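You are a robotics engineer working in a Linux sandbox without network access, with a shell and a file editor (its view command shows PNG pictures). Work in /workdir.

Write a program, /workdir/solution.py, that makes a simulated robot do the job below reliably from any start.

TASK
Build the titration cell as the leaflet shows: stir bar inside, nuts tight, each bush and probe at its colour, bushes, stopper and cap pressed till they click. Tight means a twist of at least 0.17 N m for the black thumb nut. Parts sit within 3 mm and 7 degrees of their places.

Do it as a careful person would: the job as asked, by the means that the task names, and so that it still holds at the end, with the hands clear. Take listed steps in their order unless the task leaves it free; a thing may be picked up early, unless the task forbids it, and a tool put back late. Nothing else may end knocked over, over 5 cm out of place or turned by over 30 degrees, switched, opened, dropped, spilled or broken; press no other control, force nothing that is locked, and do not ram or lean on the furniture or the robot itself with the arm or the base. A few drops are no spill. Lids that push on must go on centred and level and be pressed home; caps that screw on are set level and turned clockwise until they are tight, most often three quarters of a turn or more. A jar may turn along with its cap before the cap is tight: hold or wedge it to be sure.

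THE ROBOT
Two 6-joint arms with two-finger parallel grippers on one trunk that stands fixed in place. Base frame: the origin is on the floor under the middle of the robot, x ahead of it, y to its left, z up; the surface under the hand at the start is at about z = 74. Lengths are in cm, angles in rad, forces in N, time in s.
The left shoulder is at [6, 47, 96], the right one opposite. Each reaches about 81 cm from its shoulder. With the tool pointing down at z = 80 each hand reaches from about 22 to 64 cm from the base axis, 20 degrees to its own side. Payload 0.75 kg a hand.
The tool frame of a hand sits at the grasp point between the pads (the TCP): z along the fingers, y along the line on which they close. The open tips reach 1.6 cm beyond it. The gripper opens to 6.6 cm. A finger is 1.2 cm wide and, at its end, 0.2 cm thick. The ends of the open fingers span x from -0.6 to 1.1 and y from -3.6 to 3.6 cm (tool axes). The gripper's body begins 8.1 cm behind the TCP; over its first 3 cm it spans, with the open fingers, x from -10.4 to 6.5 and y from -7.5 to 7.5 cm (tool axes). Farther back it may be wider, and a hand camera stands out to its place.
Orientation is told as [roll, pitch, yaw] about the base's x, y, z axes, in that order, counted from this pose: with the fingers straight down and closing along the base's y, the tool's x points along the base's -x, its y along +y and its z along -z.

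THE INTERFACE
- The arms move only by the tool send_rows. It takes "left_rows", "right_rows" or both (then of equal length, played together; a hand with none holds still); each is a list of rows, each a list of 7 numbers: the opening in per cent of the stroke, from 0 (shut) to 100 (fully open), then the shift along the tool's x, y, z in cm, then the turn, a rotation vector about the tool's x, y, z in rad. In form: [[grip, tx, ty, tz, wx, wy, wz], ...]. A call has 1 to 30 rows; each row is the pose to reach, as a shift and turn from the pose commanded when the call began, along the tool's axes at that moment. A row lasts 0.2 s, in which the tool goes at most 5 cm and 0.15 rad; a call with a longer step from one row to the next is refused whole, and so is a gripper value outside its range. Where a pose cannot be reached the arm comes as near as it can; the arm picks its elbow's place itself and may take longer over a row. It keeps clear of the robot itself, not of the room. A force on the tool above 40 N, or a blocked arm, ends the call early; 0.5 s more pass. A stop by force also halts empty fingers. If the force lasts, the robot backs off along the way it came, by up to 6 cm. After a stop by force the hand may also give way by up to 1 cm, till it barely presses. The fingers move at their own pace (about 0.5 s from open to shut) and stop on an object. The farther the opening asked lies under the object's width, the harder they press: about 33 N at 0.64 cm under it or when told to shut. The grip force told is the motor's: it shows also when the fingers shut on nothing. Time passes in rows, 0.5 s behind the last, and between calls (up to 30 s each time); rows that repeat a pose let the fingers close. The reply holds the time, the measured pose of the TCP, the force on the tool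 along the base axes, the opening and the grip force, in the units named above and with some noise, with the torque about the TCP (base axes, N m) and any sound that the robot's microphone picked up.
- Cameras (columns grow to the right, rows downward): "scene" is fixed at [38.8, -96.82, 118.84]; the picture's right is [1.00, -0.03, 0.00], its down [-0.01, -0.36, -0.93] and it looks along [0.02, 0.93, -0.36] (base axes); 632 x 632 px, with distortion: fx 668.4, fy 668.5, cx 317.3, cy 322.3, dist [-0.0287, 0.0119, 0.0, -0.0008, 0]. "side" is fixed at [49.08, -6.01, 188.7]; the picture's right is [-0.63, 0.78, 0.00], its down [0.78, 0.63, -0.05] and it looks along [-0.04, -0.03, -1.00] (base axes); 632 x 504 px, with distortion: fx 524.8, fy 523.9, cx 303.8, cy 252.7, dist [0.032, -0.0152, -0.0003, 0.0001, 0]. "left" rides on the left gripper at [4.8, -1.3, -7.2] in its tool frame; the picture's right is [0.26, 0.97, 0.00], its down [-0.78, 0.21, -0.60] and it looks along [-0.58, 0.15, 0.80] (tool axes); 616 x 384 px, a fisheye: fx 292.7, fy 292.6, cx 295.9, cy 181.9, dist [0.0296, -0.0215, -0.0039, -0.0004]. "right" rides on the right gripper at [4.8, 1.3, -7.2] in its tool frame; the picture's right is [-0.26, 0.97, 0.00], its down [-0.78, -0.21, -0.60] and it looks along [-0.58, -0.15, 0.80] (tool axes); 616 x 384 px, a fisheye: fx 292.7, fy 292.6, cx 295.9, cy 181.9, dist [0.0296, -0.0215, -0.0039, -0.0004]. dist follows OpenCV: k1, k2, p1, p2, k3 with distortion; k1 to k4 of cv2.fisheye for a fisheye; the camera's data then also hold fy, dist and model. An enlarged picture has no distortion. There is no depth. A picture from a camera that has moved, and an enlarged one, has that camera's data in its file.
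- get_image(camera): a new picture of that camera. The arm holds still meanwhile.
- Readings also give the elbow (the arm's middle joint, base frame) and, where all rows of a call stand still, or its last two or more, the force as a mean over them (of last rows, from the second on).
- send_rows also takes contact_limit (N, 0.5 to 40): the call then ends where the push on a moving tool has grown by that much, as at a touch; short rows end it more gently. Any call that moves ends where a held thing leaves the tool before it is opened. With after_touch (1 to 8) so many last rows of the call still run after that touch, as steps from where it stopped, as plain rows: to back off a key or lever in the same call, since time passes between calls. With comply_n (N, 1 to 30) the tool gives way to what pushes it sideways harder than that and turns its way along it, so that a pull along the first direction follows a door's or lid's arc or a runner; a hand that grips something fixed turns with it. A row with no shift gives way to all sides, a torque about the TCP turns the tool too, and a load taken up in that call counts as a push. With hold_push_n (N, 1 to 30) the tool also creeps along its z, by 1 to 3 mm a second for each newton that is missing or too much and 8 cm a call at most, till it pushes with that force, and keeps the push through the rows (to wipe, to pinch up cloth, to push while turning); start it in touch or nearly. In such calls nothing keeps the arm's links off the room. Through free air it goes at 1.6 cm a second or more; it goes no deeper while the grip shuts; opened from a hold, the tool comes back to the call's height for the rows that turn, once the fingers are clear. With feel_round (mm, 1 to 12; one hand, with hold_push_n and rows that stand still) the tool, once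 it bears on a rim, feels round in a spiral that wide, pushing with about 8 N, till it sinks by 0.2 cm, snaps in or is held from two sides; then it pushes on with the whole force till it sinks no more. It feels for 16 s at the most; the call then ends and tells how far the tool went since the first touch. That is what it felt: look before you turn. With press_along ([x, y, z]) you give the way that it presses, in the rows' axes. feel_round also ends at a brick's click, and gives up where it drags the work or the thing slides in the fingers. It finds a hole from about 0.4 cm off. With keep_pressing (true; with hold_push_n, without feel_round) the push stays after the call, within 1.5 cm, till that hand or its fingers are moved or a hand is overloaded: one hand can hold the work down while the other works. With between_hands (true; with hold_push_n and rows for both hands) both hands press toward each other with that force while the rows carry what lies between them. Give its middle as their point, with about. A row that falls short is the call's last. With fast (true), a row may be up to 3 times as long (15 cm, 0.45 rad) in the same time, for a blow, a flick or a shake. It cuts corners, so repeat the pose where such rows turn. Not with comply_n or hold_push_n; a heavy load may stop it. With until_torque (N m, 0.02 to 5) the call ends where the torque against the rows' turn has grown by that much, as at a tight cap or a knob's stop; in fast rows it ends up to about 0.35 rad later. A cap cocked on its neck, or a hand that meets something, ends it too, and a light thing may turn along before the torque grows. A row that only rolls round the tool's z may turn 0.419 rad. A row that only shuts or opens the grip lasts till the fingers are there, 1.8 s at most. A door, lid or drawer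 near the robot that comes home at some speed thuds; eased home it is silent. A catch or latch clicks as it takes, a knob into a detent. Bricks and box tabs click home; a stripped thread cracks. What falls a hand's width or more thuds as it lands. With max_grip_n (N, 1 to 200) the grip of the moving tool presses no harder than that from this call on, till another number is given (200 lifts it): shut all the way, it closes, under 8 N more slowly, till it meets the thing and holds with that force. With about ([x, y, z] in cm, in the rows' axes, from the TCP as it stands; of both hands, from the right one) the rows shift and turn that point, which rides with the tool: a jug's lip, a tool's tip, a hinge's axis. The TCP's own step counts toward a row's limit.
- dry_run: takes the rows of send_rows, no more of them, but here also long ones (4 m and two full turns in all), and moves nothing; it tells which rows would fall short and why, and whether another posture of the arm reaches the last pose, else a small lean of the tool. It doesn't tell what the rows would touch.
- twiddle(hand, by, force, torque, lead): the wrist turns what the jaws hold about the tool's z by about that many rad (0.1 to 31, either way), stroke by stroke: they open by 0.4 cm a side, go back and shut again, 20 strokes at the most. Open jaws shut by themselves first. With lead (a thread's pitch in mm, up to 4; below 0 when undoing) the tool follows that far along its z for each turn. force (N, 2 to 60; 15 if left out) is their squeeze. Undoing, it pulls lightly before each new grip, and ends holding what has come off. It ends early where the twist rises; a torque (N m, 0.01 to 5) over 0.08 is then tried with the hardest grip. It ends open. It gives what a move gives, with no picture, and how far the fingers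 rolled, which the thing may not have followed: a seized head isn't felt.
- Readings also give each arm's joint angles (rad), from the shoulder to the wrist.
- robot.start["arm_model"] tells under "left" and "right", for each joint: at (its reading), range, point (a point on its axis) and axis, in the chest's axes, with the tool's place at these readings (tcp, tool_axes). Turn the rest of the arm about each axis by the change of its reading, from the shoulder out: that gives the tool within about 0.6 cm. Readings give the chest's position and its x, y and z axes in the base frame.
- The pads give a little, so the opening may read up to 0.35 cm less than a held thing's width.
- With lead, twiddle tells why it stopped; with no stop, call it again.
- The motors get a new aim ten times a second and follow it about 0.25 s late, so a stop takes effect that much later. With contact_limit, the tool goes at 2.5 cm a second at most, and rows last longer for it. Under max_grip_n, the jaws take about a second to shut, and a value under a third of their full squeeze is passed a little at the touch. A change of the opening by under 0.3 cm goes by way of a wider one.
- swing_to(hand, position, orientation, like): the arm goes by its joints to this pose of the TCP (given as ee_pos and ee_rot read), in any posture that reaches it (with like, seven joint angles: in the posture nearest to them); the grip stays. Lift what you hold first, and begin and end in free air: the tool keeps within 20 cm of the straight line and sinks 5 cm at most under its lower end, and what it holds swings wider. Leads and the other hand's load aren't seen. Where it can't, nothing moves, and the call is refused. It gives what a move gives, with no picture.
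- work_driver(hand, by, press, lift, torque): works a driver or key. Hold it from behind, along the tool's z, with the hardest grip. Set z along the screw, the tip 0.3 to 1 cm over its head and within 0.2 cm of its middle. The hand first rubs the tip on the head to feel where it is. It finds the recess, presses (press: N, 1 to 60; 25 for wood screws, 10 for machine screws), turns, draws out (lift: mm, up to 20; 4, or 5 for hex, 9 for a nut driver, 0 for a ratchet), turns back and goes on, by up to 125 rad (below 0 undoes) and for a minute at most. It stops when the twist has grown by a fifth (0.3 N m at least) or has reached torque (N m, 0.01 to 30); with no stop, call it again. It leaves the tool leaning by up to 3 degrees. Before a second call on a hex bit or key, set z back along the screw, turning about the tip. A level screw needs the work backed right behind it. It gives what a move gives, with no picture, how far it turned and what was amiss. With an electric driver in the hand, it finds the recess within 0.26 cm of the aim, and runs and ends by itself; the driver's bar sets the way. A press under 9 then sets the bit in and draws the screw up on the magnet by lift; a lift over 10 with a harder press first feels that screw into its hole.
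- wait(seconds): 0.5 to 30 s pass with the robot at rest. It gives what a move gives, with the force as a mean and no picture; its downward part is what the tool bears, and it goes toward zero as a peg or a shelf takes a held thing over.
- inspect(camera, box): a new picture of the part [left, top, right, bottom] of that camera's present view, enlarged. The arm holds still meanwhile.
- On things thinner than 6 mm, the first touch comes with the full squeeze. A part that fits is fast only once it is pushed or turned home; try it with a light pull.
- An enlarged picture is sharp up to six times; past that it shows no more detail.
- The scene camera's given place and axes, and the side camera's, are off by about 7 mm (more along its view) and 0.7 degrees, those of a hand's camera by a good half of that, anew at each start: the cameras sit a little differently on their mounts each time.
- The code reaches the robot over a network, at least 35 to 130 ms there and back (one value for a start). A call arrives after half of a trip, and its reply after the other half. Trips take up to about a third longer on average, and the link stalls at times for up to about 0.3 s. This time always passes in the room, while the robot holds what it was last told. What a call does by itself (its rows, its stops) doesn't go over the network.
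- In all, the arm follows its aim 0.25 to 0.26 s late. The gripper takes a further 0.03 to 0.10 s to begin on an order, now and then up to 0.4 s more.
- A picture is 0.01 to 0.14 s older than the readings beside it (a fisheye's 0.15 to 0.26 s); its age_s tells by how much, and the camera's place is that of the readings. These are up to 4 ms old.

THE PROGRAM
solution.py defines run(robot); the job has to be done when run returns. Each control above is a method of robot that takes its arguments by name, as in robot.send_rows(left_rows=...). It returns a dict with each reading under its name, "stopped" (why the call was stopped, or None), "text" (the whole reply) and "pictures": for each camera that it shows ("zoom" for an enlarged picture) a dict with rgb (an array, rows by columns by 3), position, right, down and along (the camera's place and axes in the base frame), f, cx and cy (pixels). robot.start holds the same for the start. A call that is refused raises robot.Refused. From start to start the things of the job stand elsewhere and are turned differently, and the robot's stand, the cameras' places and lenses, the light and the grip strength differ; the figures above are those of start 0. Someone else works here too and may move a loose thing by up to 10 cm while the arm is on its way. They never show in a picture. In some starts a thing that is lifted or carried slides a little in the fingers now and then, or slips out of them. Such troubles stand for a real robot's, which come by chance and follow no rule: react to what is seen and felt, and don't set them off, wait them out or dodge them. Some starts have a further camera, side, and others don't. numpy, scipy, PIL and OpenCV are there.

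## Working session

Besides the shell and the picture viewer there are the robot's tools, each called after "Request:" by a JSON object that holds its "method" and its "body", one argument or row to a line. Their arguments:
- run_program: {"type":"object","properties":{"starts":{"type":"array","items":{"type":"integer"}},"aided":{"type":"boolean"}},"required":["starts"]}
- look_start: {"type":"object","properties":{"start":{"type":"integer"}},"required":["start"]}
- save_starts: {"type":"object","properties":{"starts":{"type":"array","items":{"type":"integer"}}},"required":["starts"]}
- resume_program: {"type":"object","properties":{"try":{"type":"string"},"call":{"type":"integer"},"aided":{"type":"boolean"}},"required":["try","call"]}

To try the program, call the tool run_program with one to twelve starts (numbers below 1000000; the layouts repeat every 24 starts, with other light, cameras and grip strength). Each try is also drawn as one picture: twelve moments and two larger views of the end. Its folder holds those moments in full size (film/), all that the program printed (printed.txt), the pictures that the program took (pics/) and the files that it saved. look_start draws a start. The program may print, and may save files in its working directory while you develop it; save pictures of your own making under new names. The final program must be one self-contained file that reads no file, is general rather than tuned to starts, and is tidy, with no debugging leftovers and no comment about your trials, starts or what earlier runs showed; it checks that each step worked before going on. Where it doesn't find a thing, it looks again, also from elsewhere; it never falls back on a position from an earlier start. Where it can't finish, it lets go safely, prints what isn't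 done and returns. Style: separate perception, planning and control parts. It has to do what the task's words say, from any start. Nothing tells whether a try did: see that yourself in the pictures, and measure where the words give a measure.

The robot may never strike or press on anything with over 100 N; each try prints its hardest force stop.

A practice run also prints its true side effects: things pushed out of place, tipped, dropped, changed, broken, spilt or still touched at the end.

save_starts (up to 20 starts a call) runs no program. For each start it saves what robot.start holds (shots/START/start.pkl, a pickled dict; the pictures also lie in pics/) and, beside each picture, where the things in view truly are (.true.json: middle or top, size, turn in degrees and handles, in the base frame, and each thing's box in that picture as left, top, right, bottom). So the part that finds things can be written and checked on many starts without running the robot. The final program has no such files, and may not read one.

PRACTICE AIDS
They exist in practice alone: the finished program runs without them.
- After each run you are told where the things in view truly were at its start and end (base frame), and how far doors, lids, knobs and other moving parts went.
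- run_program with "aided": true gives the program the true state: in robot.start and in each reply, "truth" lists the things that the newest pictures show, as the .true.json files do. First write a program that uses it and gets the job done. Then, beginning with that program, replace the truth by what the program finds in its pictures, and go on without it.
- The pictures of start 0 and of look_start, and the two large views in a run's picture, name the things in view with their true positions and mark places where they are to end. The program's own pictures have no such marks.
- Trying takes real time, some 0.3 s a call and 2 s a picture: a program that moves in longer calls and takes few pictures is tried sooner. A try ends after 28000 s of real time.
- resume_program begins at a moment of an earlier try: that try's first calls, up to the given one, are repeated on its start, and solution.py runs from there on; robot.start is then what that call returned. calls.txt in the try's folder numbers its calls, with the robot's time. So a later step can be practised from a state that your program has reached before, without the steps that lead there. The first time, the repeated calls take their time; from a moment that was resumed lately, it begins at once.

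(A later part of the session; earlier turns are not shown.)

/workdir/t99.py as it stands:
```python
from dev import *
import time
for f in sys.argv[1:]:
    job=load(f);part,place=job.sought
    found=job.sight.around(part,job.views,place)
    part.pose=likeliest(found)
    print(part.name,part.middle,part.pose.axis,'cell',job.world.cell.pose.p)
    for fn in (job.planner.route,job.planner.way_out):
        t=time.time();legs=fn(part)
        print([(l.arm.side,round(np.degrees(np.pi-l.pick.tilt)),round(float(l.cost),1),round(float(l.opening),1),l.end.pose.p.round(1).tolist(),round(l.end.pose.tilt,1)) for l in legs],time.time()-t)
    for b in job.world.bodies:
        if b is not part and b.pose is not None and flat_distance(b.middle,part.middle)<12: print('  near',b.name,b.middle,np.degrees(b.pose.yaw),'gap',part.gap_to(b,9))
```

```bash
cd /workdir && sed -n 175,260p runs/055_start264/dev.txt | cut -c1-220; echo ......; sed -n 205,385p runs/055_start280/dev.txt | cut -c1-200
```

```text
leg stopper [('left', 35, np.float64(2.5))]
  spot#36 stopper 1.0
   grip 1.43 [-0.008 -0.097 -0.045  0.01  -0.005  0.001]
DROP stopper 3.0 @ 708 w 0.04 to [([36.9, -14.6, 75.5], 180)]
TROUBLE the stopper has slipped
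Trying again: the stopper has slipped
  finding stopper [37.79 -9.15]
    match stopper 0.80@37.0,-14.5,75.5 0.46@37.1,-15.0,74.8 0.44@37.7,-14.4,74.8
TROUBLE there is no way to bring the stopper to its place
Trying again: there is no way to bring the stopper to its place
  finding stopper [ 37.04 -14.47]
    match stopper 0.67@37.0,-14.5,75.5 0.42@36.7,-14.5,75.5
  finding stopper [33.21 -3.01]
    match stopper 0.68@37.0,-14.4,75.5 0.54@36.8,-14.4,75.5 0.36@37.6,-14.6,74.8
TROUBLE there is no way to bring the stopper to its place
Trying again: there is no way to bring the stopper to its place
  finding stopper [ 37.03 -14.44]
    match stopper 0.55@37.0,-14.5,75.5
  finding stopper [33.21 -3.01]
    match stopper 0.57@37.1,-14.4,75.5
  finding stopper [ 36.21 -27.01]
    match stopper 0.58@36.9,-14.5,75.5
  finding stopper [ 53.21 -27.01]
    match stopper 0.40@36.9,-14.7,75.5 0.39@36.9,-14.7,75.5 0.39@36.9,-14.7,75.5
  finding stopper [36.21 21.99]
  finding stopper [51.21 21.99]
TROUBLE there is no way to bring the stopper to its place
Trying again: there is no way to bring the stopper to its place
  finding stopper [ 36.87 -14.51]
    match stopper 0.44@37.0,-14.5,75.5
  finding stopper [33.21 -3.01]
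    match stopper 0.40@37.1,-14.4,75.5
  finding stopper [ 36.21 -27.01]
    match stopper 0.42@36.9,-14.5,75.5
  finding stopper [ 53.21 -27.01]
  finding stopper [36.21 21.99]
  finding stopper [51.21 21.99]
TROUBLE the stopper is nowhere to be seen
Trying again: the stopper is nowhere to be seen
  finding stopper [ 36.87 -14.51]
    match stopper 0.43@37.0,-14.5,75.5
  finding stopper [33.21 -3.01]
    match stopper 0.38@37.1,-14.4,75.5
  finding stopper [ 36.21 -27.01]
    match stopper 0.42@36.9,-14.5,75.5
  finding stopper [ 53.21 -27.01]
  finding stopper [36.21 21.99]
  finding stopper [51.21 21.99]
TROUBLE the stopper is nowhere to be seen
Giving up: the stopper is nowhere to be seen
Not done: the stopper is not in place
Not done: the blue probe is not in place
Not done: the yellow probe is not in place
Not done: the green probe is not in place
Not done: the red probe is not in place
Not done: the orange probe is not in place
Not done: the cap is not in place
end 923 t=2513 12:25:58
......
  enter h 0.05 [ 0.02  0.05  0.14  0.03 -0.  ] F [ 0.2 -0.8  8.5] T [-0.19  0.11 -0.02] w 1.83
  gauge#38 red bush [0.81 0.95 0.95 0.94]
  at [-0.01 -0.   -0.   -0.    0.  ] True 0
[878] t=2237 cpu=132 red bush
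leg stopper [('right', 20, np.float64(2.4))]
  spot#39 stopper 1.0
   grip 1.44 [ 0.077  0.028  0.054 -0.001  0.011  0.001]
DROP stopper 1.8 @ 889 w 0.0 to [([33.2, -10.5, 74.8], 90)]
TROUBLE the stopper has slipped
Trying again: the stopper has slipped
  finding stopper [35.11 -9.85]
    match stopper 0.66@33.5,-10.9,74.8 0.58@33.4,-11.0,74.8 0.56@33.4,-11.0,74.8
  finding stopper [ 38.25 -13.73]
    match stopper 0.61@33.4,-10.9,74.8 0.51@33.4,-11.0,74.8 0.50@32.8,-11.1,75.5
  finding stopper [41.25 11.27]
  finding stopper [ 41.25 -37.73]
  finding stopper [56.25 11.27]
  finding stopper [ 58.25 -37.73]
leg stopper [('right', 20, np.float64(3.7))]
  spot#40 stopper 0.72
   grip 1.41 [-0.079  0.018  0.033  0.003 -0.009 -0.002]
  gauge#41 stopper [0.66 0.88 0.82 0.95]
  enter h 1.04 [-0.11  0.29  0.23 -1.35  0.  ] F [-3.6 -7.1  2.9] T [0.06 0.07 0.16] w 1.41
  enter h 0.84 [-0.23  0.07  0.04  0.64 -0.  ] F [ -5.4 -10.6   5.8] T [0.15 0.26 0.09] w 1.41
  enter h 0.82 [-0.26  0.01 -0.21  0.79 -0.  ] F [-5.3 -9.1 10.2] T [0.05 0.18 0.14] w 1.41
  enter h 0.81 [-0.26 -0.04 -0.49  0.97 -0.  ] F [-1.3 -6.4 11.5] T [-0.09 -0.19  0.06] w 1.41
  enter h 0.78 [-0.24 -0.06 -0.48  0.95 -0.  ] F [-1.4 -2.1 14.3] T [-0.13 -0.14 -0.11] w 1.41
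  enter h 0.77 [-0.23 -0.05 -0.99  0.59 -0.  ] F [ 4.7  5.4 15.9] T [-0.24 -0.46 -0.06] w 1.41
  enter h 0.80 [-0.24 -0.05 -0.48  0.74 -0.  ] F [-1.5 -4.2 12.4] T [0.12 0.15 0.13] w 1.41
  enter h 0.78 [-0.23 -0.05 -0.66  0.84 -0.  ] F [ 3.1  2.4 12.9] T [-0.03 -0.07 -0.17] w 1.41
  enter h 0.79 [-0.2   0.02 -0.36  0.97 -0.  ] F [ 6.2  6.2 10.2] T [0.14 0.15 0.18] w 1.41
  enter h 0.77 [-0.23  0.04 -0.41  0.94 -0.  ] F [ 0.4 -0.3 13.8] T [-0.19 -0.23 -0.25] w 1.41
  enter h 0.80 [-0.38 -0.26 -0.31  1.22 -0.  ] F [ -7.1 -11.8  10. ] T [-0.07 -0.06 -0.35] w 1.41
  enter h 0.77 [-0.33 -0.26 -0.7   1.01 -0.  ] F [ 7.5  8.1 10.5] T [-0.17 -0.39 -0.04] w 1.41
  enter h 0.65 [-0.31 -0.14 -1.57  0.15  0.  ] F [ 6.6  2.2 21.7] T [-0.29 -0.56  0.02] w 1.41
  enter h 0.68 [-0.32 -0.12 -0.71  0.66 -0.  ] F [-0.2 -1.5 11.4] T [0.12 0.15 0.13] w 1.41
  enter h 0.66 [-0.31 -0.1  -0.57  0.76 -0.  ] F [ 3.8  0.2 13.4] T [-0.07 -0.06  0.38] w 1.41
  enter h 0.70 [-0.2   0.18 -0.1   0.74 -0.  ] F [1.5 2.  9.1] T [0.09 0.   0.34] w 1.41
  enter h 0.68 [-0.24  0.16 -0.33  0.52 -0.  ] F [ 2.2  2.6 12.7] T [-0.16 -0.35 -0.16] w 1.41
  enter h 0.71 [-0.36 -0.22 -0.47  0.99 -0.  ] F [-4.3 -9.   7.8] T [-0.09 -0.12 -0.31] w 1.41
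  enter h 0.68 [-0.37 -0.22 -0.48  0.94 -0.  ] F [ 7.   5.2 12. ] T [-0.05 -0.07  0.21] w 1.4
  gauge#42 stopper [0.99 0.92 0.92 0.92]
  at [ 1.85  0.08 -0.68 -0.02 -0.03] False -1
leg stopper [('right', 29, np.float64(2.3))]
  spot#43 stopper 0.96
  HEARD 1010 pop send_rows ['grasp', 'shut', 'send', '__call__']
   grip 1.46 [ 0.061  0.126 -0.005 -0.01   0.003  0.001]
  gauge#44 stopper [0.96 0.89 0.9  0.89]
  enter h 1.30 [-0.02 -0.04  0.01  0.17 -0.  ] F [-0.2  1.2  3.7] T [-0.21  0.2   0.08] w 1.45
  enter h 0.49 [ 0.04  0.04  0.14 -0.03 -0.  ] F [ 0.1 -0.4  4.2] T [-0.21  0.15  0.09] w 1.45
  enter h 0.11 [ 0.02  0.01  0.05  0.05 -0.  ] F [0.  0.8 5.3] T [-0.25  0.2   0.07] w 1.45
  HEARD 1022 snap send_rows ['push_home', 'press', 'send', '__call__']
  enter h 0.03 [-0.03  0.04  0.03  0.22 -0.  ] F [-4.7 -2.7  2.3] T [ 0.04 -0.36 -0.05] w 1.45
  enter h 0.02 [-0.03  0.04  0.24  0.33 -0.  ] F [ 0.  -0.1  5.8] T [ 0.23 -0.14 -0.04] w 1.45
  enter h 0.01 [-0.05  0.05  0.48  0.24 -0.  ] F [ 7.1  5.3 11. ] T [-0.21  0.11  0.1 ] w 1.45
  enter h 0.01 [-0.05  0.06  0.54  0.22 -0.  ] F [2.5 1.4 5.5] T [-0.03  0.15  0.01] w 1.45
  enter h 0.02 [-0.04  0.04  0.35  0.17 -0.  ] F [0.8 0.8 9.1] T [-0.2  -0.16 -0.01] w 1.45
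  enter h 0.01 [-0.04  0.05  0.38  0.14 -0.  ] F [-0.1 -0.4  6.2] T [ 0.06 -0.41 -0.06] w 1.45
  enter h 0.01 [-0.05  0.04  0.34  0.22 -0.  ] F [ 7.   4.9 10.5] T [-0.32  0.13  0.09] w 1.45
  enter h 0.02 [-0.05  0.04  0.3   0.21 -0.  ] F [-9.9 -8.3  2.8] T [-0.21 -0.01  0.04] w 1.45
  enter h 0.02 [-0.06  0.05  0.19  0.57 -0.  ] F [4.9 2.9 8. ] T [-0.05 -0.2  -0.01] w 1.45
  enter h 0.01 [-0.05  0.07  0.47  0.58 -0.  ] F [ 3.9  4.  11.1] T [ 0.25 -0.29 -0.03] w 1.45
  enter h 0.01 [-0.05  0.06  0.45  0.55 -0.  ] F [-0.8 -1.3  5.3] T [-0.15 -0.1   0.08] w 1.45
  enter h 0.01 [-0.05  0.06  0.41  0.52 -0.  ] F [-1.  -1.7  6.4] T [ 0.13 -0.27 -0.05] w 1.45
  enter h 0.02 [-0.03  0.06  0.3   0.36 -0.  ] F [2.5 2.8 2.6] T [-0.14 -0.35  0.06] w 1.45
  enter h 0.01 [-0.04  0.05  0.29  0.41 -0.  ] F [-1.1 -0.6  5.8] T [ 0.13 -0.39 -0.11] w 1.45
  enter h 0.00 [-0.07  0.04  0.27  0.36 -0.  ] F [-15.  -10.4   4.8] T [-0.31 -0.06  0.  ] w 1.45
  enter h 0.00 [-0.06  0.05  0.35  0.4  -0.  ] F [-1.6 -1.7  7.9] T [ 0.21 -0.28 -0.08] w 1.45
  gauge#45 stopper [0.96 0.89 0.88 0.9 ]
  at [-0.01 -0.    0.01  0.    0.01] True -1
   grip 1.44 [ 0.1   -0.003  0.037 -0.003  0.008 -0.002]
  enter h 0.00 [-0.01 -0.01 -0.04 -0.17  0.  ] F [2.9 2.9 4.5] T [ 0.11 -0.2  -0.07] w 1.44
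  enter h -0.01 [-0.01 -0.01  0.    0.01 -0.  ] F [ 8.   6.7 10. ] T [-0.11  0.32  0.02] w 1.44
  enter h 0.00 [-0.    0.    0.03  0.02 -0.  ] F [7.  4.7 8.2] T [0.1  0.02 0.01] w 1.44
  enter h -0.01 [-0.02 -0.01 -0.    0.06 -0.  ] F [ 6.8  3.8 10.3] T [-0.27  0.29  0.09] w 1.44
  enter h 0.00 [-0.01 -0.03 -0.19 -0.07  0.  ] F [-10.6  -8.8   1.6] T [-0.23 -0.05  0.  ] w 1.44
  enter h -0.01 [-0.01 -0.01 -0.    0.    0.  ] F [6.4 4.5 8.8] T [0.1  0.14 0.03] w 1.44
  gauge#46 stopper [0.95 0.89 0.89 0.89]
  at [-0.01  0.    0.01  0.    0.  ] True -1
   grip 1.43 [-0.007  0.051 -0.002 -0.016 -0.     0.004]
  enter h 0.00 [-0.01  0.01 -0.06 -0.02  0.  ] F [3.8 1.6 8.6] T [ 0.12 -0.11 -0.03] w 1.43
  enter h -0.01 [-0.02  0.02  0.    0.04 -0.  ] F [3.2 1.2 9.3] T [-0.09  0.32  0.  ] w 1.43
  enter h -0.01 [-0.01  0.01 -0.05  0.    0.  ] F [ 7.7  6.1 12.2] T [-0.17  0.16  0.06] w 1.43
  enter h 0.00 [-0.    0.01 -0.04 -0.02  0.  ] F [2.3 2.  5.9] T [-0.1   0.06  0.04] w 1.43
  enter h -0.01 [-0.02  0.01 -0.09  0.06 -0.  ] F [ 8.1  4.3 11.7] T [-0.19  0.36  0.01] w 1.43
  enter h 0.00 [-0.01  0.01 -0.08  0.07 -0.  ] F [6.  4.5 8.1] T [0.11 0.03 0.02] w 1.43
  enter h -0.01 [-0.02  0.01 -0.04  0.1  -0.  ] F [ 6.7  4.9 10.2] T [-0.17  0.31  0.02] w 1.43
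  enter h -0.01 [-0.01 -0.01 -0.28 -0.12  0.  ] F [-16.1 -12.3   2.7] T [-0.02  0.01 -0.04] w 1.43
  enter h -0.01 [-0.01  0.01 -0.15 -0.08  0.  ] F [4.  1.9 8.4] T [ 0.23 -0.03  0.01] w 1.43
  enter h -0.00 [-0.02  0.02 -0.09  0.    0.  ] F [ 9.2  6.4 15.7] T [0.08 0.12 0.02] w 1.43
  enter h 0.00 [-0.01  0.01 -0.14  0.02  0.  ] F [3.7 2.  7.5] T [ 0.17 -0.12 -0.05] w 1.43
  enter h 0.00 [-0.01  0.01 -0.07  0.06 -0.  ] F [-2.4 -1.4  5.8] T [ 0.36 -0.18 -0.03] w 1.43
  enter h 0.02 [ 0.    0.02  0.01 -0.   -0.  ] F [-0.7 -0.7  0.3] T [ 0.48 -0.3  -0.03] w 1.43
  enter h 0.02 [-0.01  0.02  0.04  0.03 -0.  ] F [1.9 1.7 6. ] T [0.01 0.13 0.02] w 1.43
  enter h 0.00 [-0.03 -0.01 -0.15 -0.08  0.  ] F [-15.1 -11.2   2.9] T [-0.09  0.11 -0.02] w 1.43
  enter h 0.00 [-0.02  0.01 -0.13 -0.05  0.  ] F [4.5 3.7 8.4] T [ 0.27 -0.12 -0.04] w 1.43
  gauge#47 stopper [0.96 0.89 0.89 0.89]
  at [-0.01 -0.    0.01  0.    0.  ] True -1
   grip 1.43 [-0.063  0.021 -0.039 -0.004 -0.003 -0.004]
  enter h 0.00 [-0.01  0.01 -0.04 -0.16  0.  ] F [-1.8 -1.2  4.2] T [ 0.25 -0.18 -0.02] w 1.43
  enter h -0.01 [-0.02  0.01 -0.07 -0.11  0.  ] F [ 5.7  4.  10.5] T [-0.13  0.29  0.01] w 1.43
  enter h -0.01 [-0.01  0.01 -0.07 -0.13  0.  ] F [-0.9  0.   4.6] T [ 0.28 -0.15 -0.01] w 1.43
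  enter h -0.01 [-0.03  0.   -0.1  -0.07  0.  ] F [ 7.4  5.4 10.1] T [-0.15  0.37  0.06] w 1.43
  enter h -0.01 [-0.03 -0.01 -0.11 -0.06  0.  ] F [-15.2 -12.5   2.9] T [-0.01  0.13 -0.03] w 1.43
  enter h -0.02 [-0.03  0.   -0.17  0.08  0.  ] F [ 6.6  3.6 12.1] T [-0.15  0.4   0.03] w 1.43
  gauge#48 stopper [0.96 0.9  0.89 0.9 ]
  at [-0.01 -0.    0.01 -0.    0.01] True -1
   grip 1.44 [-0.042 -0.013  0.063  0.004  0.001 -0.004]
  enter h -0.01 [-0.03  0.   -0.11  0.15 -0.  ] F [7.1 5.1 8.6] T [-0.09  0.42 -0.03] w 1.44
  enter h 0.00 [-0.    0.01 -0.04  0.09 -0.  ] F [-4.  -1.5  5.6] T [ 0.14 -0.17 -0.03] w 1.44
  enter h -0.00 [-0.02  0.02  0.14  0.19 -0.  ] F [-1.1 -0.5  8.9] T [ 0.39 -0.26 -0.05] w 1.44
  enter h 0.00 [-0.    0.03  0.19  0.06 -0.  ] F [-5.4 -3.8  3.3] T [ 0.19 -0.33 -0.05] w 1.44
  enter h -0.01 [-0.03  0.01  0.14  0.14 -0.  ] F [ 6.6  5.5 11.2] T [-0.13  0.31  0.03] w 1.44
  enter h 0.00 [-0.02  0.01  0.1   0.11 -0.  ] F [5.9 3.4 5.9] T [ 0.22 -0.14 -0.05] w 1.44
  enter h -0.01 [-0.03  0.01  0.09  0.13 -0.  ] F [6.2 4.6 9.6] T [-0.17  0.25  0.05] w 1.44
  enter h -0.01 [-0.03 -0.01 -0.09  0.02  0.  ] F [-10.2  -8.2   3.4] T [-0.28  0.32  0.01] w 1.44
  enter h -0.01 [-0.03  0.01  0.16  0.09 -0.  ] F [-2.5 -2.7  6. ] T [ 0.33 -0.23  0.01] w 1.44
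  enter h -0.01 [-0.03  0.02  0.24  0.11 -0.  ] F [ 3.4  2.5 17. ] T [ 0.01 -0.16  0.01] w 1.44
  enter h -0.00 [-0.02  0.02  0.21  0.09 -0.  ] F [3.  2.2 6.7] T [-0.06 -0.06  0.02] w 1.44
  enter h -0.01 [-0.02  0.01  0.17  0.14 -0.  ] F [-3.3 -2.   6.4] T [ 0.33 -0.16 -0.05] w 1.44
  enter h 0.00 [-0.01  0.02  0.12 -0.02 -0.  ] F [-0.1  0.3  5.7] T [-0.06 -0.12  0.02] w 1.44
  enter h -0.01 [-0.02  0.02  0.17  0.07 -0.  ] F [-2.7 -2.1  6.5] T [ 0.3  -0.2  -0.06] w 1.44
  enter h -0.01 [-0.03  0.    0.12 -0.05 -0.  ] F [-18.  -12.7   2.3] T [ 0.02 -0.03 -0.09] w 1.44
  enter h -0.01 [-0.02  0.01  0.11 -0.07  0.  ] F [ 7.   5.  10.4] T [-0.18  0.25  0.03] w 1.44
  gauge#49 stopper [0.97 0.89 0.89 0.89]
  at [-0.01  0.01  0.01  0.    0.01] True -1
   grip 1.42 [-0.082  0.035  0.065 -0.007 -0.004  0.006]
  enter h -0.00 [-0.01  0.01 -0.15 -0.26  0.  ] F [3.4 3.  5.8] T [-0.08  0.02  0.03] w 1.42
  enter h 0.01 [-0.01  0.01 -0.02 -0.19  0.  ] F [-1.5 -1.5  6. ] T [ 0.36 -0.25 -0.05] w 1.42
  enter h 0.01 [-0.    0.01 -0.   -0.21  0.  ] F [7.  6.5 7.2] T [-0.01  0.19  0.02] w 1.42
  enter h -0.00 [-0.02  0.   -0.03 -0.13  0.  ] F [6.2 5.1 9.8] T [-0.14  0.33  0.08] w 1.42
  enter h 0.02 [-0.02 -0.02 -0.07 -0.17  0.  ] F [-18.4 -13.6   2.2] T [-0.02 -0.09 -0.02] w 1.42
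  enter h 0.02 [-0.02 -0.01 -0.06 -0.18  0.  ] F [3.  2.7 8.9] T [ 0.27 -0.17 -0.04] w 1.42
  gauge#50 stopper [0.96 0.89 0.89 0.9 ]
  at [-0.01 -0.    0.01 -0.    0.  ] True -1
   grip 1.48 [ 0.029  0.021 -0.101 -0.011  0.003  0.004]
  enter h -0.01 [-0.01 -0.01 -0.1  -0.08  0.  ] F [1.3 1.7 3.6] T [ 0.09 -0.25 -0.09] w 1.48
  enter h -0.01 [-0.01 -0.    0.05  0.03 -0.  ] F [-1.2 -0.5  5. ] T [ 0.32 -0.17 -0.05] w 1.48
  enter h 0.00 [ 0.01 -0.01 -0.02 -0.19  0.  ] F [2.2 1.5 4.1] T [ 0.02 -0.15 -0.01] w 1.48
  enter h -0.01 [-0.01 -0.    0.03 -0.06  0.  ] F [-2.4 -0.8  5.7] T [ 0.26 -0.22 -0.04] w 1.48
  enter h -0.01 [-0.02 -0.02  0.06 -0.12  0.  ] F [-18.1 -13.6   2.7] T [ 0.04 -0.01 -0.07] w 1.48
  enter h -0.01 [-0.02 -0.01  0.08 -0.16  0.  ] F [ 2.2  0.9 10.1] T [-0.02  0.14  0.03] w 1.48
  gauge#51 stopper [0.96 0.89 0.89 0.89]
  at [-0.01 -0.    0.01 -0.    0.  ] True -1
   grip 1.45 [-0.001 -0.017  0.025 -0.001 -0.005 -0.008]
  enter h -0.01 [-0.01 -0.02 -0.17 -0.25  0.  ] F [ 4.8  2.9 10.7] T [-0.32  0.33  0.08] w 1.45
  enter h -0.01 [-0.01 -0.02 -0.09  0.05 -0.  ] F [ 6.1  4.2 12. ] T [-0.09  0.39  0.03] w 1.45
  enter h 0.00 [ 0.   -0.01 -0.13  0.04  0.  ] F [5.6 4.8 9.4] T [-0.02 -0.01 -0.01] w 1.45
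  enter h 0.00 [-0.   -0.01 -0.11  0.06 -0.  ] F [-4.5 -2.4  6.1] T [ 0.34 -0.21 -0.04] w 1.45
  enter h -0.01 [-0.01 -0.03 -0.19  0.02  0.  ] F [-15.2 -11.6   3.2] T [-0.13 -0.02 -0.01] w 1.45
  enter h 0.00 [-0.   -0.01 -0.1  -0.05  0.  ] F [-4.5 -2.7  6.5] T [ 0.31 -0.27 -0.09] w 1.45
  gauge#52 stopper [0.98 0.89 0.9  0.89]
  at [-0.   -0.    0.01 -0.    0.  ] True -1
   grip 1.45 [-0.047 -0.022 -0.119  0.007  0.01   0.002]
  enter h 0.01 [-0.01  0.   -0.02  0.23 -0.  ] F [-0.8 -1.   5.2] T [ 0.21 -0.04 -0.07] w 1.45
  enter h 0.01 [-0.01 -0.01 -0.04  0.25 -0.  ] F [ 5.9  4.3 11.1] T [-0.23  0.31  0.11] w 1.45
  enter h 0.01 [-0.01  0.   -0.01  0.25 -0.  ] F [6.5 4.6 6. ] T [ 0.22 -0.08 -0.04] w 1.45
  enter h 0.01 [ 0.01  0.    0.04  0.17 -0.  ] F [-4.3 -2.7  4.7] T [ 0.22 -0.35 -0.04] w 1.45
  enter h 0.00 [-0.   -0.02 -0.02 -0.07  0.  ] F [-15.6 -10.4   5.2] T [-0.02 -0.06 -0.02] w 1.45
  enter h -0.01 [-0.01 -0.    0.02 -0.04  0.  ] F [ 3.5  2.  10.5] T [-0.02 -0.13  0.02] w 1.45
  gauge#53 stopper [0.97 0.89 0.89 0.89]
  at [-0.01 -0.01  0.01 -0.    0.  ] True -1
[1192] t=2910 cpu=175 stopper
leg orange probe [('right', 28, np.float64(2.3))]
  spot#54 orange probe 0.98
   grip 1.46 [ 0.017  0.034 -0.058 -0.001  0.002  0.   ]
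  gauge#55 orange probe [0.8  0.89 0.88 0.89]
  enter h 3.29 [ 0.    0.03  0.26 -0.2   0.  ] F [0.3 1.4 4.3] T [-0.24  0.17  0.01] w 1.46
  HEARD 1213 pop send_rows ['glide', 'track', 'send', '__call__']
  enter h 2.25 [ 0.08  0.09  0.09 -0.   -0.  ] F [3.  2.8 4.3] T [-0.19  0.13  0.  ] w 1.46
  enter h 1.63 [ 0.05  0.05  0.12 -0.05 -0.  ] F [-2.3 -1.1  3.7] T [-0.17  0.1   0.  ] w 1.46
  HEARD 1215 snap send_rows ['glide', 'track', 'send', '__call__']
  enter h 0.12 [ 0.06  0.04  0.04  0.06 -0.  ] F [2.9 2.7 4.2] T [-0.21  0.12  0.  ] w 1.46
  enter h 0.07 [ 0.03  0.03 -0.01  0.14 -0.  ] F [1.9 2.8 8.2] T [-0.31  0.23  0.01] w 1.46
  gauge#56 orange probe [0.89 0.84 0.87 0.82]
  at [ 0.04  0.    0.05  0.01 -0.01] True 0
[1221] t=2984 cpu=184 orange probe
leg blue probe [('right', 35, np.float64(2.3))]
  spot#57 blue probe 0.93
   grip 1.35 [ 0.072  0.032 -0.109  0.001  0.005  0.006]
DROP blue probe 2.9 @ 1233 w 0.0 to [([62.8, -30.6, 79.8], 0)]
```

```bash
cd /workdir && export OMP_NUM_THREADS=1 && cat dev.py | head -60; cat mk.py; cat ed.py; cat mkfinal.py | head -60
```

```text
import glob,json,pickle,sys,os
from PIL import Image
ns={}
_src=''.join(open(f).read()+'\n\n' for f in sorted(glob.glob('/workdir/src/*.py')))
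open(f'/workdir/_all{os.getpid()}.tmp','w').write(_src+open('/workdir/hook.py').read());os.replace(f'/workdir/_all{os.getpid()}.tmp','/workdir/_all.py')
from _all import *
import _all
np.set_printoptions(precision=2,suppress=True,linewidth=220)
def pic(f):
    p=json.load(open(f.replace('.png','.json')));p['rgb']=np.array(Image.open(f).convert('RGB'));return p
def lv(f): return View(pic(f))
def draw(view,bodies,covers=(),k=2,slack=0.02,flip=False):
    im=cv2.resize(view.rgb.astype(np.uint8),None,fx=k,fy=k,interpolation=cv2.INTER_CUBIC)
    for b in bodies:
        e=Edges(view,b,covers)
        if not len(e): continue
        for p,w in zip(e.pixels,e.hits()):
            c=(0,255,0) if w else (255,0,255)
            q=(p+0.5)*k-0.5
            cv2.circle(im,(int(round(q[0]*16)),int(round(q[1]*16))),14,c,-1,cv2.LINE_AA,4)
    return im[::-1,::-1].copy() if flip else im
def sheet(ims,out,cols=2,scale=1.0,labels=None):
    W=max(i.shape[1] for i in ims);H=max(i.shape[0] for i in ims);rows=(len(ims)+cols-1)//cols
    M=np.zeros((H*rows,W*cols,3),np.uint8)
    for k,im in enumerate(ims):
        M[k//cols*H:k//cols*H+im.shape[0],k%cols*W:k%cols*W+im.shape[1]]=im
        if labels: cv2.putText(M,str(labels[k]),(k%cols*W+5,k//cols*H+int(18/scale)),0,0.55/scale,(255,255,0),max(1,int(1.5/scale)))
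    if scale!=1: M=cv2.resize(M,None,fx=scale,fy=scale,interpolation=cv2.INTER_AREA)
    Image.fromarray(M).save(out)
class _V:
    def rays(self, pixels):
        """Directions, in base axes, along which these pixels look."""
        bent = (np.asarray(pixels, float) - self.centre) / self.focal
        ideal = bent.copy()
        for _ in range(12):
            if self.model == "fisheye":
                angle = np.linalg.norm(ideal, axis=-1, keepdims=True) + 1e-12
                rays = np.concatenate([ideal * np.sin(angle) / angle, np.cos(angle)], -1)
            else:
                rays = np.concatenate([ideal, np.ones_like(ideal[..., :1])], -1)
            ideal = ideal + bent - lens_forward(self.model, self.dist, rays)
        return unit(rays) @ self.pose.R.T

    def on_level(self, pixels, z):
        rays = self.rays(pixels)
        return self.pose.p + rays * (z - self.pose.p[2]) / np.minimum(rays[..., 2:], -1e-3)

View.rays=_V.rays;View.on_level=_V.on_level
import sys,glob
src='\n\n'.join(open(f).read() for f in sorted(glob.glob('/workdir/src/*.py')))
if len(sys.argv)>1:
    src+='\n\n'+open('/workdir/hook.py').read()+'\n'+open(sys.argv[1]).read()+'\nRESUME=%r\n'%((sys.argv[2],int(sys.argv[3])) if len(sys.argv)>2 else None,)
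compile(src,'solution.py','exec');open('/workdir/solution.py','w').write(src)
def sub(f,a,b,n=1):
    f=f if '/' in f or f.endswith('.py') else __import__('glob').glob(f'/workdir/src/{f}_*.py')[0]
    s=open(f).read();assert s.count(a)>=1,(f,a);open(f,'w').write(s.replace(a,b) if n==0 else s.replace(a,b,n))
import glob,re,ast,collections
src=open('/workdir/head.txt').read()+'\n\n'.join(open(f).read() for f in sorted(glob.glob('/workdir/src/*.py')))
src=''.join(l for l in src.splitlines(True) if not re.match(r'\s*debug\(.*\)\s*$',l))
assert 'debug' not in src
tree=ast.parse(src);compile(src,'solution.py','exec')
open('/workdir/solution.py','w').write(src)
words=collections.Counter(re.findall(r'[A-Za-z_]\w*',src))
names=set()
for n in ast.walk(tree):
    if isinstance(n,(ast.FunctionDef,ast.ClassDef)): names.add(n.name)
    if isinstance(n,ast.Name) and isinstance(n.ctx,ast.Store): names.add(n.id)
    if isinstance(n,ast.Attribute) and isinstance(n.ctx,ast.Store): names.add(n.attr)
    if isinstance(n,ast.alias): names.add((n.asname or n.name).split('.')[0])
print('once:',[n for n in names if words[n]<2 and not n.startswith('__') and n!='_'])
loads={n.attr for n in ast.walk(tree) if isinstance(n,ast.Attribute) and isinstance(n.ctx,ast.Load)}|{n.id for n in ast.walk(tree) if isinstance(n,ast.Name) and isinstance(n.ctx,ast.Load)}
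print('never read:',[n for n in names if n not in loads and not n.startswith('__')])
for f in ast.walk(tree):
    if isinstance(f,ast.FunctionDef):
        used={n.id for n in ast.walk(f) if isinstance(n,ast.Name) and isinstance(n.ctx,ast.Load)}
        idle=[n.id for n in ast.walk(f) if isinstance(n,ast.Name) and isinstance(n.ctx,ast.Store) and n.id not in used and n.id!='_']+[a.arg for a in f.args.args if a.arg not in used and a.arg!='self']
        if idle: print('idle in',f.name,idle)
L=src.split('\n');print(len(L),'lines;',{w:sum(len(l)>w for l in L) for w in (100,105,110)})
```

```bash
cd /workdir && export OMP_NUM_THREADS=1 && time python3 t99.py runs/055_start264/find_0724.bin runs/055_start267/find_0738.bin runs/055_start266/find_0740.bin; grep -n "stop" runs/055_start280/calls.txt | head; cat src/g_control.py
```

```text
    match stopper 0.80@37.0,-14.5,75.5 0.46@37.1,-15.0,74.8 0.44@37.7,-14.4,74.8
stopper [ 37.04 -14.47  75.5 ] [ 0.  0. -1.] cell [48.21 -0.01 74.  ]
[] 3.7067689895629883
[] 9.775161743164062e-06
  near cap [ 39.27 -24.    74.65] -1.7564509441401894e-07 gap 7.924548698259804
  near block [ 33.12 -16.8   75.1 ] 89.9404680208098 gap 1.228788516397631
    match stopper 0.71@31.3,-8.3,75.5 0.45@31.3,-8.3,75.5 0.38@31.2,-7.7,74.8
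stopper [31.26 -8.34 75.5 ] [ 0.  0. -1.] cell [47.75 -4.97 74.  ]
[] 3.916995048522949
[] 7.867813110351562e-06
    match green bush 0.85@49.9,-20.7,75.1 0.57@50.0,-21.0,75.0 0.53@49.7,-20.6,75.0
    match green bush 0.39@66.2,-20.0,81.8 0.38@66.2,-20.2,81.8
green bush [ 49.94 -20.74  75.1 ] [ 0.  0. -1.] cell [53.22 -5.29 74.  ]
[] 0.9069674015045166
[] 9.298324584960938e-06
  near right thumb nut [ 54.59 -13.09  85.75] -0.16712842183182033 gap 9
  near red bush [ 41.31 -16.49  75.1 ] -2.263961537239678e-06 gap 7.591029505236971
  near stopper [ 49.1  -18.71  75.5 ] 5.240421182051865e-07 gap 0.4137315513754455
  near yellow probe [ 60.33 -19.75  79.4 ] -6.894665671532757e-07 gap 8.721195481479354
  near red probe [ 57.65 -23.98  79.6 ] 3.436651065270758 gap 6.685873988181925
  near cap [ 46.24 -29.29  74.65] -2.8084468600419813e-06 gap 7.110028243272427
  near rack [ 61.15 -23.19  77.4 ] 57.74044418334961 gap 5.25957128343863
  near block [ 38.15 -22.17  75.1 ] 0.27521919277227364 gap 8.696394030316785
# ======================================================================================
# Control: moving an arm with soft, sticking joints
# ======================================================================================

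# How far a joint's aim leads its angle while that falls and while it rises: a fixed part
# in rad, and a part for each N m of the arm's weight on the joint.
LEAD_FALLING = np.array([[-0.7, -2.8, -8.2, -4.8, -6.4, -5.0], [0, -4.6, -2.5, -19, 0, 0]]) * 1e-3
LEAD_RISING = np.array([[0.7, -2.0, 12.6, 4.8, 6.7, 5.0], [0, -0.5, -3.4, -19, -14, 0]]) * 1e-3
STIFFNESS = np.array([43.0, 250.0, 230.0, 20.0, 50.0, 10.0])     # N m per rad
LANDING_NOISE = np.array([1.5, 2.5, 3.0, 2.5, 2.5, 2.5]) * 1e-3
LEAST_STEP = 4e-4


class Trouble(Exception):
    """Something went wrong that the step at hand cannot mend by itself."""


class Refusal(Trouble):
    """The robot would not do what it was asked."""


class Loss(Trouble):
    """A thing is nowhere to be seen."""


class Link:
    """Passes calls to the robot, hands the readings to the arms and counts the clicks heard."""

    def __init__(self, robot):
        self.robot, self.start, self.latches = robot, robot.start, 0
        self.arms = [Arm(self, "left"), Arm(self, "right")]
        self.arms[0].other, self.arms[1].other = self.arms[::-1]

    def __call__(self, control, **arguments):
        try:
            reply = getattr(self.robot, control)(**arguments)
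        except self.robot.Refused as refusal:
            raise Refusal(str(refusal)) from refusal
        for arm in self.arms:
            if f"{arm.side}_ee_pos" in reply:
                arm.note(reply)
        heard = str(reply.get("heard"))
        self.latches += heard.count("snap") + heard.count("click") - heard.count("pop")
        return reply


class Arm:
    """One arm. reading and aim are the robot's joint angles, q the true ones."""

    def __init__(self, link, side):
        start = link.start
        self.link, self.side = link, side
        self.signs = np.array([-1, 1, 1, -1, 1, -1]) if side == "left" else np.ones(6)
        shoulder = np.add(start["chest position"], start["arm_model"][side]["point"][1])
        self.linkage = Linkage(shoulder)
        self.offsets, self.bias = np.zeros(6), Pose()
        self.trim = np.zeros((2, 6))
        self.other, self.load, self.hold = None, None, None
        self.note(start)
        self.aim, self.opening = self.reading, STROKE
        self.is_adrift = False      # after a stop the aim is uncertain till the next swing
        camera = View(start["pictures"][side]).told
        self.mount = self.told_mount = self.linkage.tool(self.reading).inverse() @ camera

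    def note(self, reply):
        def told(name):
            return np.array(reply[f"{self.side}_{name}"], float)

        turn = Rotation.from_euler("xyz", told("ee_rot")).as_matrix()
        tool = Pose(told("ee_pos"), turn @ HAND_DOWN)
        angles = np.delete(told("joint angles"), 2) * self.signs
        self.reading = self.linkage.approach(angles, tool, ORIGIN, spread(0.01, 1e-3), 1e-3)
        self.width, self.torque = float(told("gripper_width")), told("wrist_torque")

    def grips(self, width):
        return abs(self.width + 0.1 - width) < 0.4

    @property
    def load_width(self):
        return self.load.kind.pinched(self.hold)[0]

    @property
    def has_lost_load(self):
        return self.load is not None and not self.grips(self.load_width)

    def take_up(self, reply, aim):
        """Checks the reply to a move toward an aim."""
        self.aim = aim
        if reply["stopped"]:
            self.lose_aim()
            raise Trouble(reply["stopped"])
        if self.has_lost_load:
            raise Trouble(f"the {self.load.name} has slipped")
        if self.is_stretched and aim[2] > ELBOW_STRAIGHT + 0.25:
            self.is_adrift = True
            raise Trouble(f"the {self.side} elbow does not bend")

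    @property
    def is_stretched(self):
        return self.reading[2] < ELBOW_STRAIGHT + 0.06

    @property
    def q(self):
        return self.reading + self.offsets

    @property
    def tool(self):
        return self.bias @ self.linkage.tool(self.q)

    @property
    def camera(self):
        return self.tool @ self.mount

    @property
    def height(self):
        """How far the load is over its seat."""
        return self.load.height_of(self.tool @ self.hold)

    def over_seat(self, height):
        """The tool pose that holds the load a height over its seat."""
        home = self.load.home_for(self.tool @ self.hold)
        return home.shifted(home.axis * height) @ self.hold.inverse()

    def camera_at(self, reading):
        return self.linkage.tool(reading + self.offsets) @ self.mount

    def bodies(self):
        return [body.at(self.bias @ body.pose)
                for body in self.linkage.bodies(self.q, self.width, self.side)]

    def leads(self, q):
        """How far the aims lead the joints while these fall and while they rise."""
        load = np.array([np.ones(6), self.linkage.weight_torques(q)])
        return (np.array([LEAD_FALLING, LEAD_RISING]) * load).sum(1) + self.trim

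    def aim_for(self, q, step):
        """The aim that brings each joint to q by a step, or leaves it at rest."""
        falling, rising = self.leads(q)
        share = (1 + np.sign(step) * (np.abs(step) > LEAST_STEP)) / 2
        return q - self.offsets + falling + share * (rising - falling)

    def send(self, aims, **options):
        """Plays joint aims as rows."""
        rows, last = [], self.aim
        for aim in aims:
            twist = self.linkage.tool(last).twist_to(self.linkage.tool(aim))
            count = int(max(np.linalg.norm(twist[:3]) / 4.0, np.linalg.norm(twist[3:]) / 0.145)) + 1
            rows += list(np.linspace(last, aim, count + 1)[1:])
            last = aim
        for first in range(0, len(rows), 30):
            origin = self.linkage.tool(self.aim).inverse()
            steps = [origin @ self.linkage.tool(aim) for aim in rows[first:first + 30]]
            grip = 100 * self.opening / STROKE
            table = [np.r_[grip, step.p, rot_log(step.R)].tolist() for step in steps]
            reply = self.link("send_rows", **{f"{self.side}_rows": table}, **options)
            self.take_up(reply, rows[first:first + 30][-1])

    def track(self, path):
        """Follows true joint angles and comes to rest at the last."""
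        aims = [self.aim_for(q, q - before) for before, q in zip([self.q, *path], path)]
        self.send(aims + aims[-1:])

    def swing(self, q, splits=2):
        """Goes to true joint angles through free air, in parts if need be; False if refused."""
        aim = self.aim_for(q, q - self.q)
        tool = self.linkage.tool(aim)
        try:
            reply = self.link(
                "swing_to", hand=self.side, position=tool.p.tolist(),
                orientation=Rotation.from_matrix(tool.R @ HAND_DOWN).as_euler("xyz").tolist(),
                like=np.insert(aim * self.signs, 2, 0.0).tolist())
        except Refusal:
            stops = (self.q + q) / 2, q
            return splits > 0 and all(self.swing(stop, splits - 1) for stop in stops)
        self.bias, self.trim, self.is_adrift = Pose(), self.trim / 2, False
        self.take_up(reply, aim)
        return True

    def steer(self, q):
        """Goes to true joint angles by rows in place of a swing; False if it falls short."""
        self.track(np.linspace(self.q, q, int(np.abs(q - self.q).max() / 0.15) + 2)[1:])
        if self.swing(q, 0):
            return True
        self.lose_aim()
        return False

    def lose_aim(self):
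        self.aim, self.is_adrift = self.aim_for(self.q, np.zeros(6)), True

    def flex(self):
        """Bends a straight elbow the right way: it follows the hand, which nods and draws in."""
        self.swing(self.q)
        straight = self.aim + (ELBOW_STRAIGHT - self.aim[2]) * np.array([0, -0.5, 1, 0, -0.5, 0])
        stages = (-0.6, 0.0), (0.0, 0.0), (0.15, 0.3), (0.15, 0.8), (0.15, 0.8)
        self.send([straight + [0, -0.1 - bend / 2, bend, 0, nod * np.cos(straight[3]) - bend / 2, 0]
                   for nod, bend in stages])

    def line_to(self, goal, pace, q=None):
        """Joint angles along a straight line to a tool pose, pace cm apart."""
        goal, path = self.bias.inverse() @ goal, [self.q if q is None else q]
        start = self.linkage.tool(path[0])
        twist = start.twist_to(goal)
        count = int(max(np.linalg.norm(twist[:3]) / pace, np.linalg.norm(twist[3:]) / 0.135)) + 1
        for share in np.arange(1, count + 1) / count:
            tool = self.linkage.within_reach(start.toward(goal, share))
            path.append(self.linkage.approach(path[-1], tool, ORIGIN, spread(0.005, 0.002), 0.1))
        return path[1:]

    def glide(self, *goals, pace=2.0):
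        path = []
        for goal in goals:
            path += self.line_to(goal, pace, path[-1] if path else None)
        self.track(path)

    def step_to(self, goal, point, tolerance):
        """The step of those joints that bring a point of the tool surest to its goal.

        Each joint that moves lands a little off, so the others are better left at rest.
        """
        at = self.tool @ Pose(point)
        miss = at.twist_to(goal @ Pose(point)) / tolerance
        jacobian = self.linkage.jacobian(self.q, self.bias.inverse()(at.p)) / tolerance[:, None]
        best = (np.inf, None)
        for moving in grid(*[(0, 1)] * 6)[1:]:
            columns = jacobian * moving
            step = np.linalg.solve(columns.T @ columns + np.eye(6) / 0.1 ** 2, columns.T @ miss)
            risk = ((columns @ step - miss) ** 2).sum() + ((columns * LANDING_NOISE) ** 2).sum()
            best = min(best, (risk, step), key=lambda option: option[0])
        return best[1], np.linalg.norm(miss)

    def settle(self, goal, point, tolerance, tries=5):
        """Trims the tool, in free air, till a point of it is within a tolerance of its goal."""
        for _ in range(tries):
            step, miss = self.step_to(goal, point, np.array(tolerance))
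            debug("settle", miss, (self.tool @ Pose(point)).twist_to(goal @ Pose(point)), step)
            if miss < 1.0:
                return
            target = self.q + step
            self.track([target])
            for sense, trim in zip((-1, 1), self.trim):
                trim += 0.5 * np.clip(target - self.q, -0.008, 0.008) * (sense * step > -LEAST_STEP)

    def press(self, q, force, outward=0.0):
        """Bears down and outward through the load with forces, in N, without leaving a posture."""
        jacobian = self.linkage.jacobian(q, self.linkage.tool(q)(self.hold.p))
        torques = rot_z(q[0]) @ [outward, 0.0, -force] @ jacobian[:3] / 100
        aim = self.aim_for(q, np.sign(torques)) + torques / STIFFNESS
        self.send([(self.aim + aim) / 2, aim, aim])

    def open_to(self, width):
        self.opening = min(width, STROKE)
        self.send([self.aim])

    def shut(self, force=200.0):
        self.opening = 0.0
        self.send([self.aim], max_grip_n=force)
real	0m15.108s
user	0m14.700s
sys	0m0.268s
```

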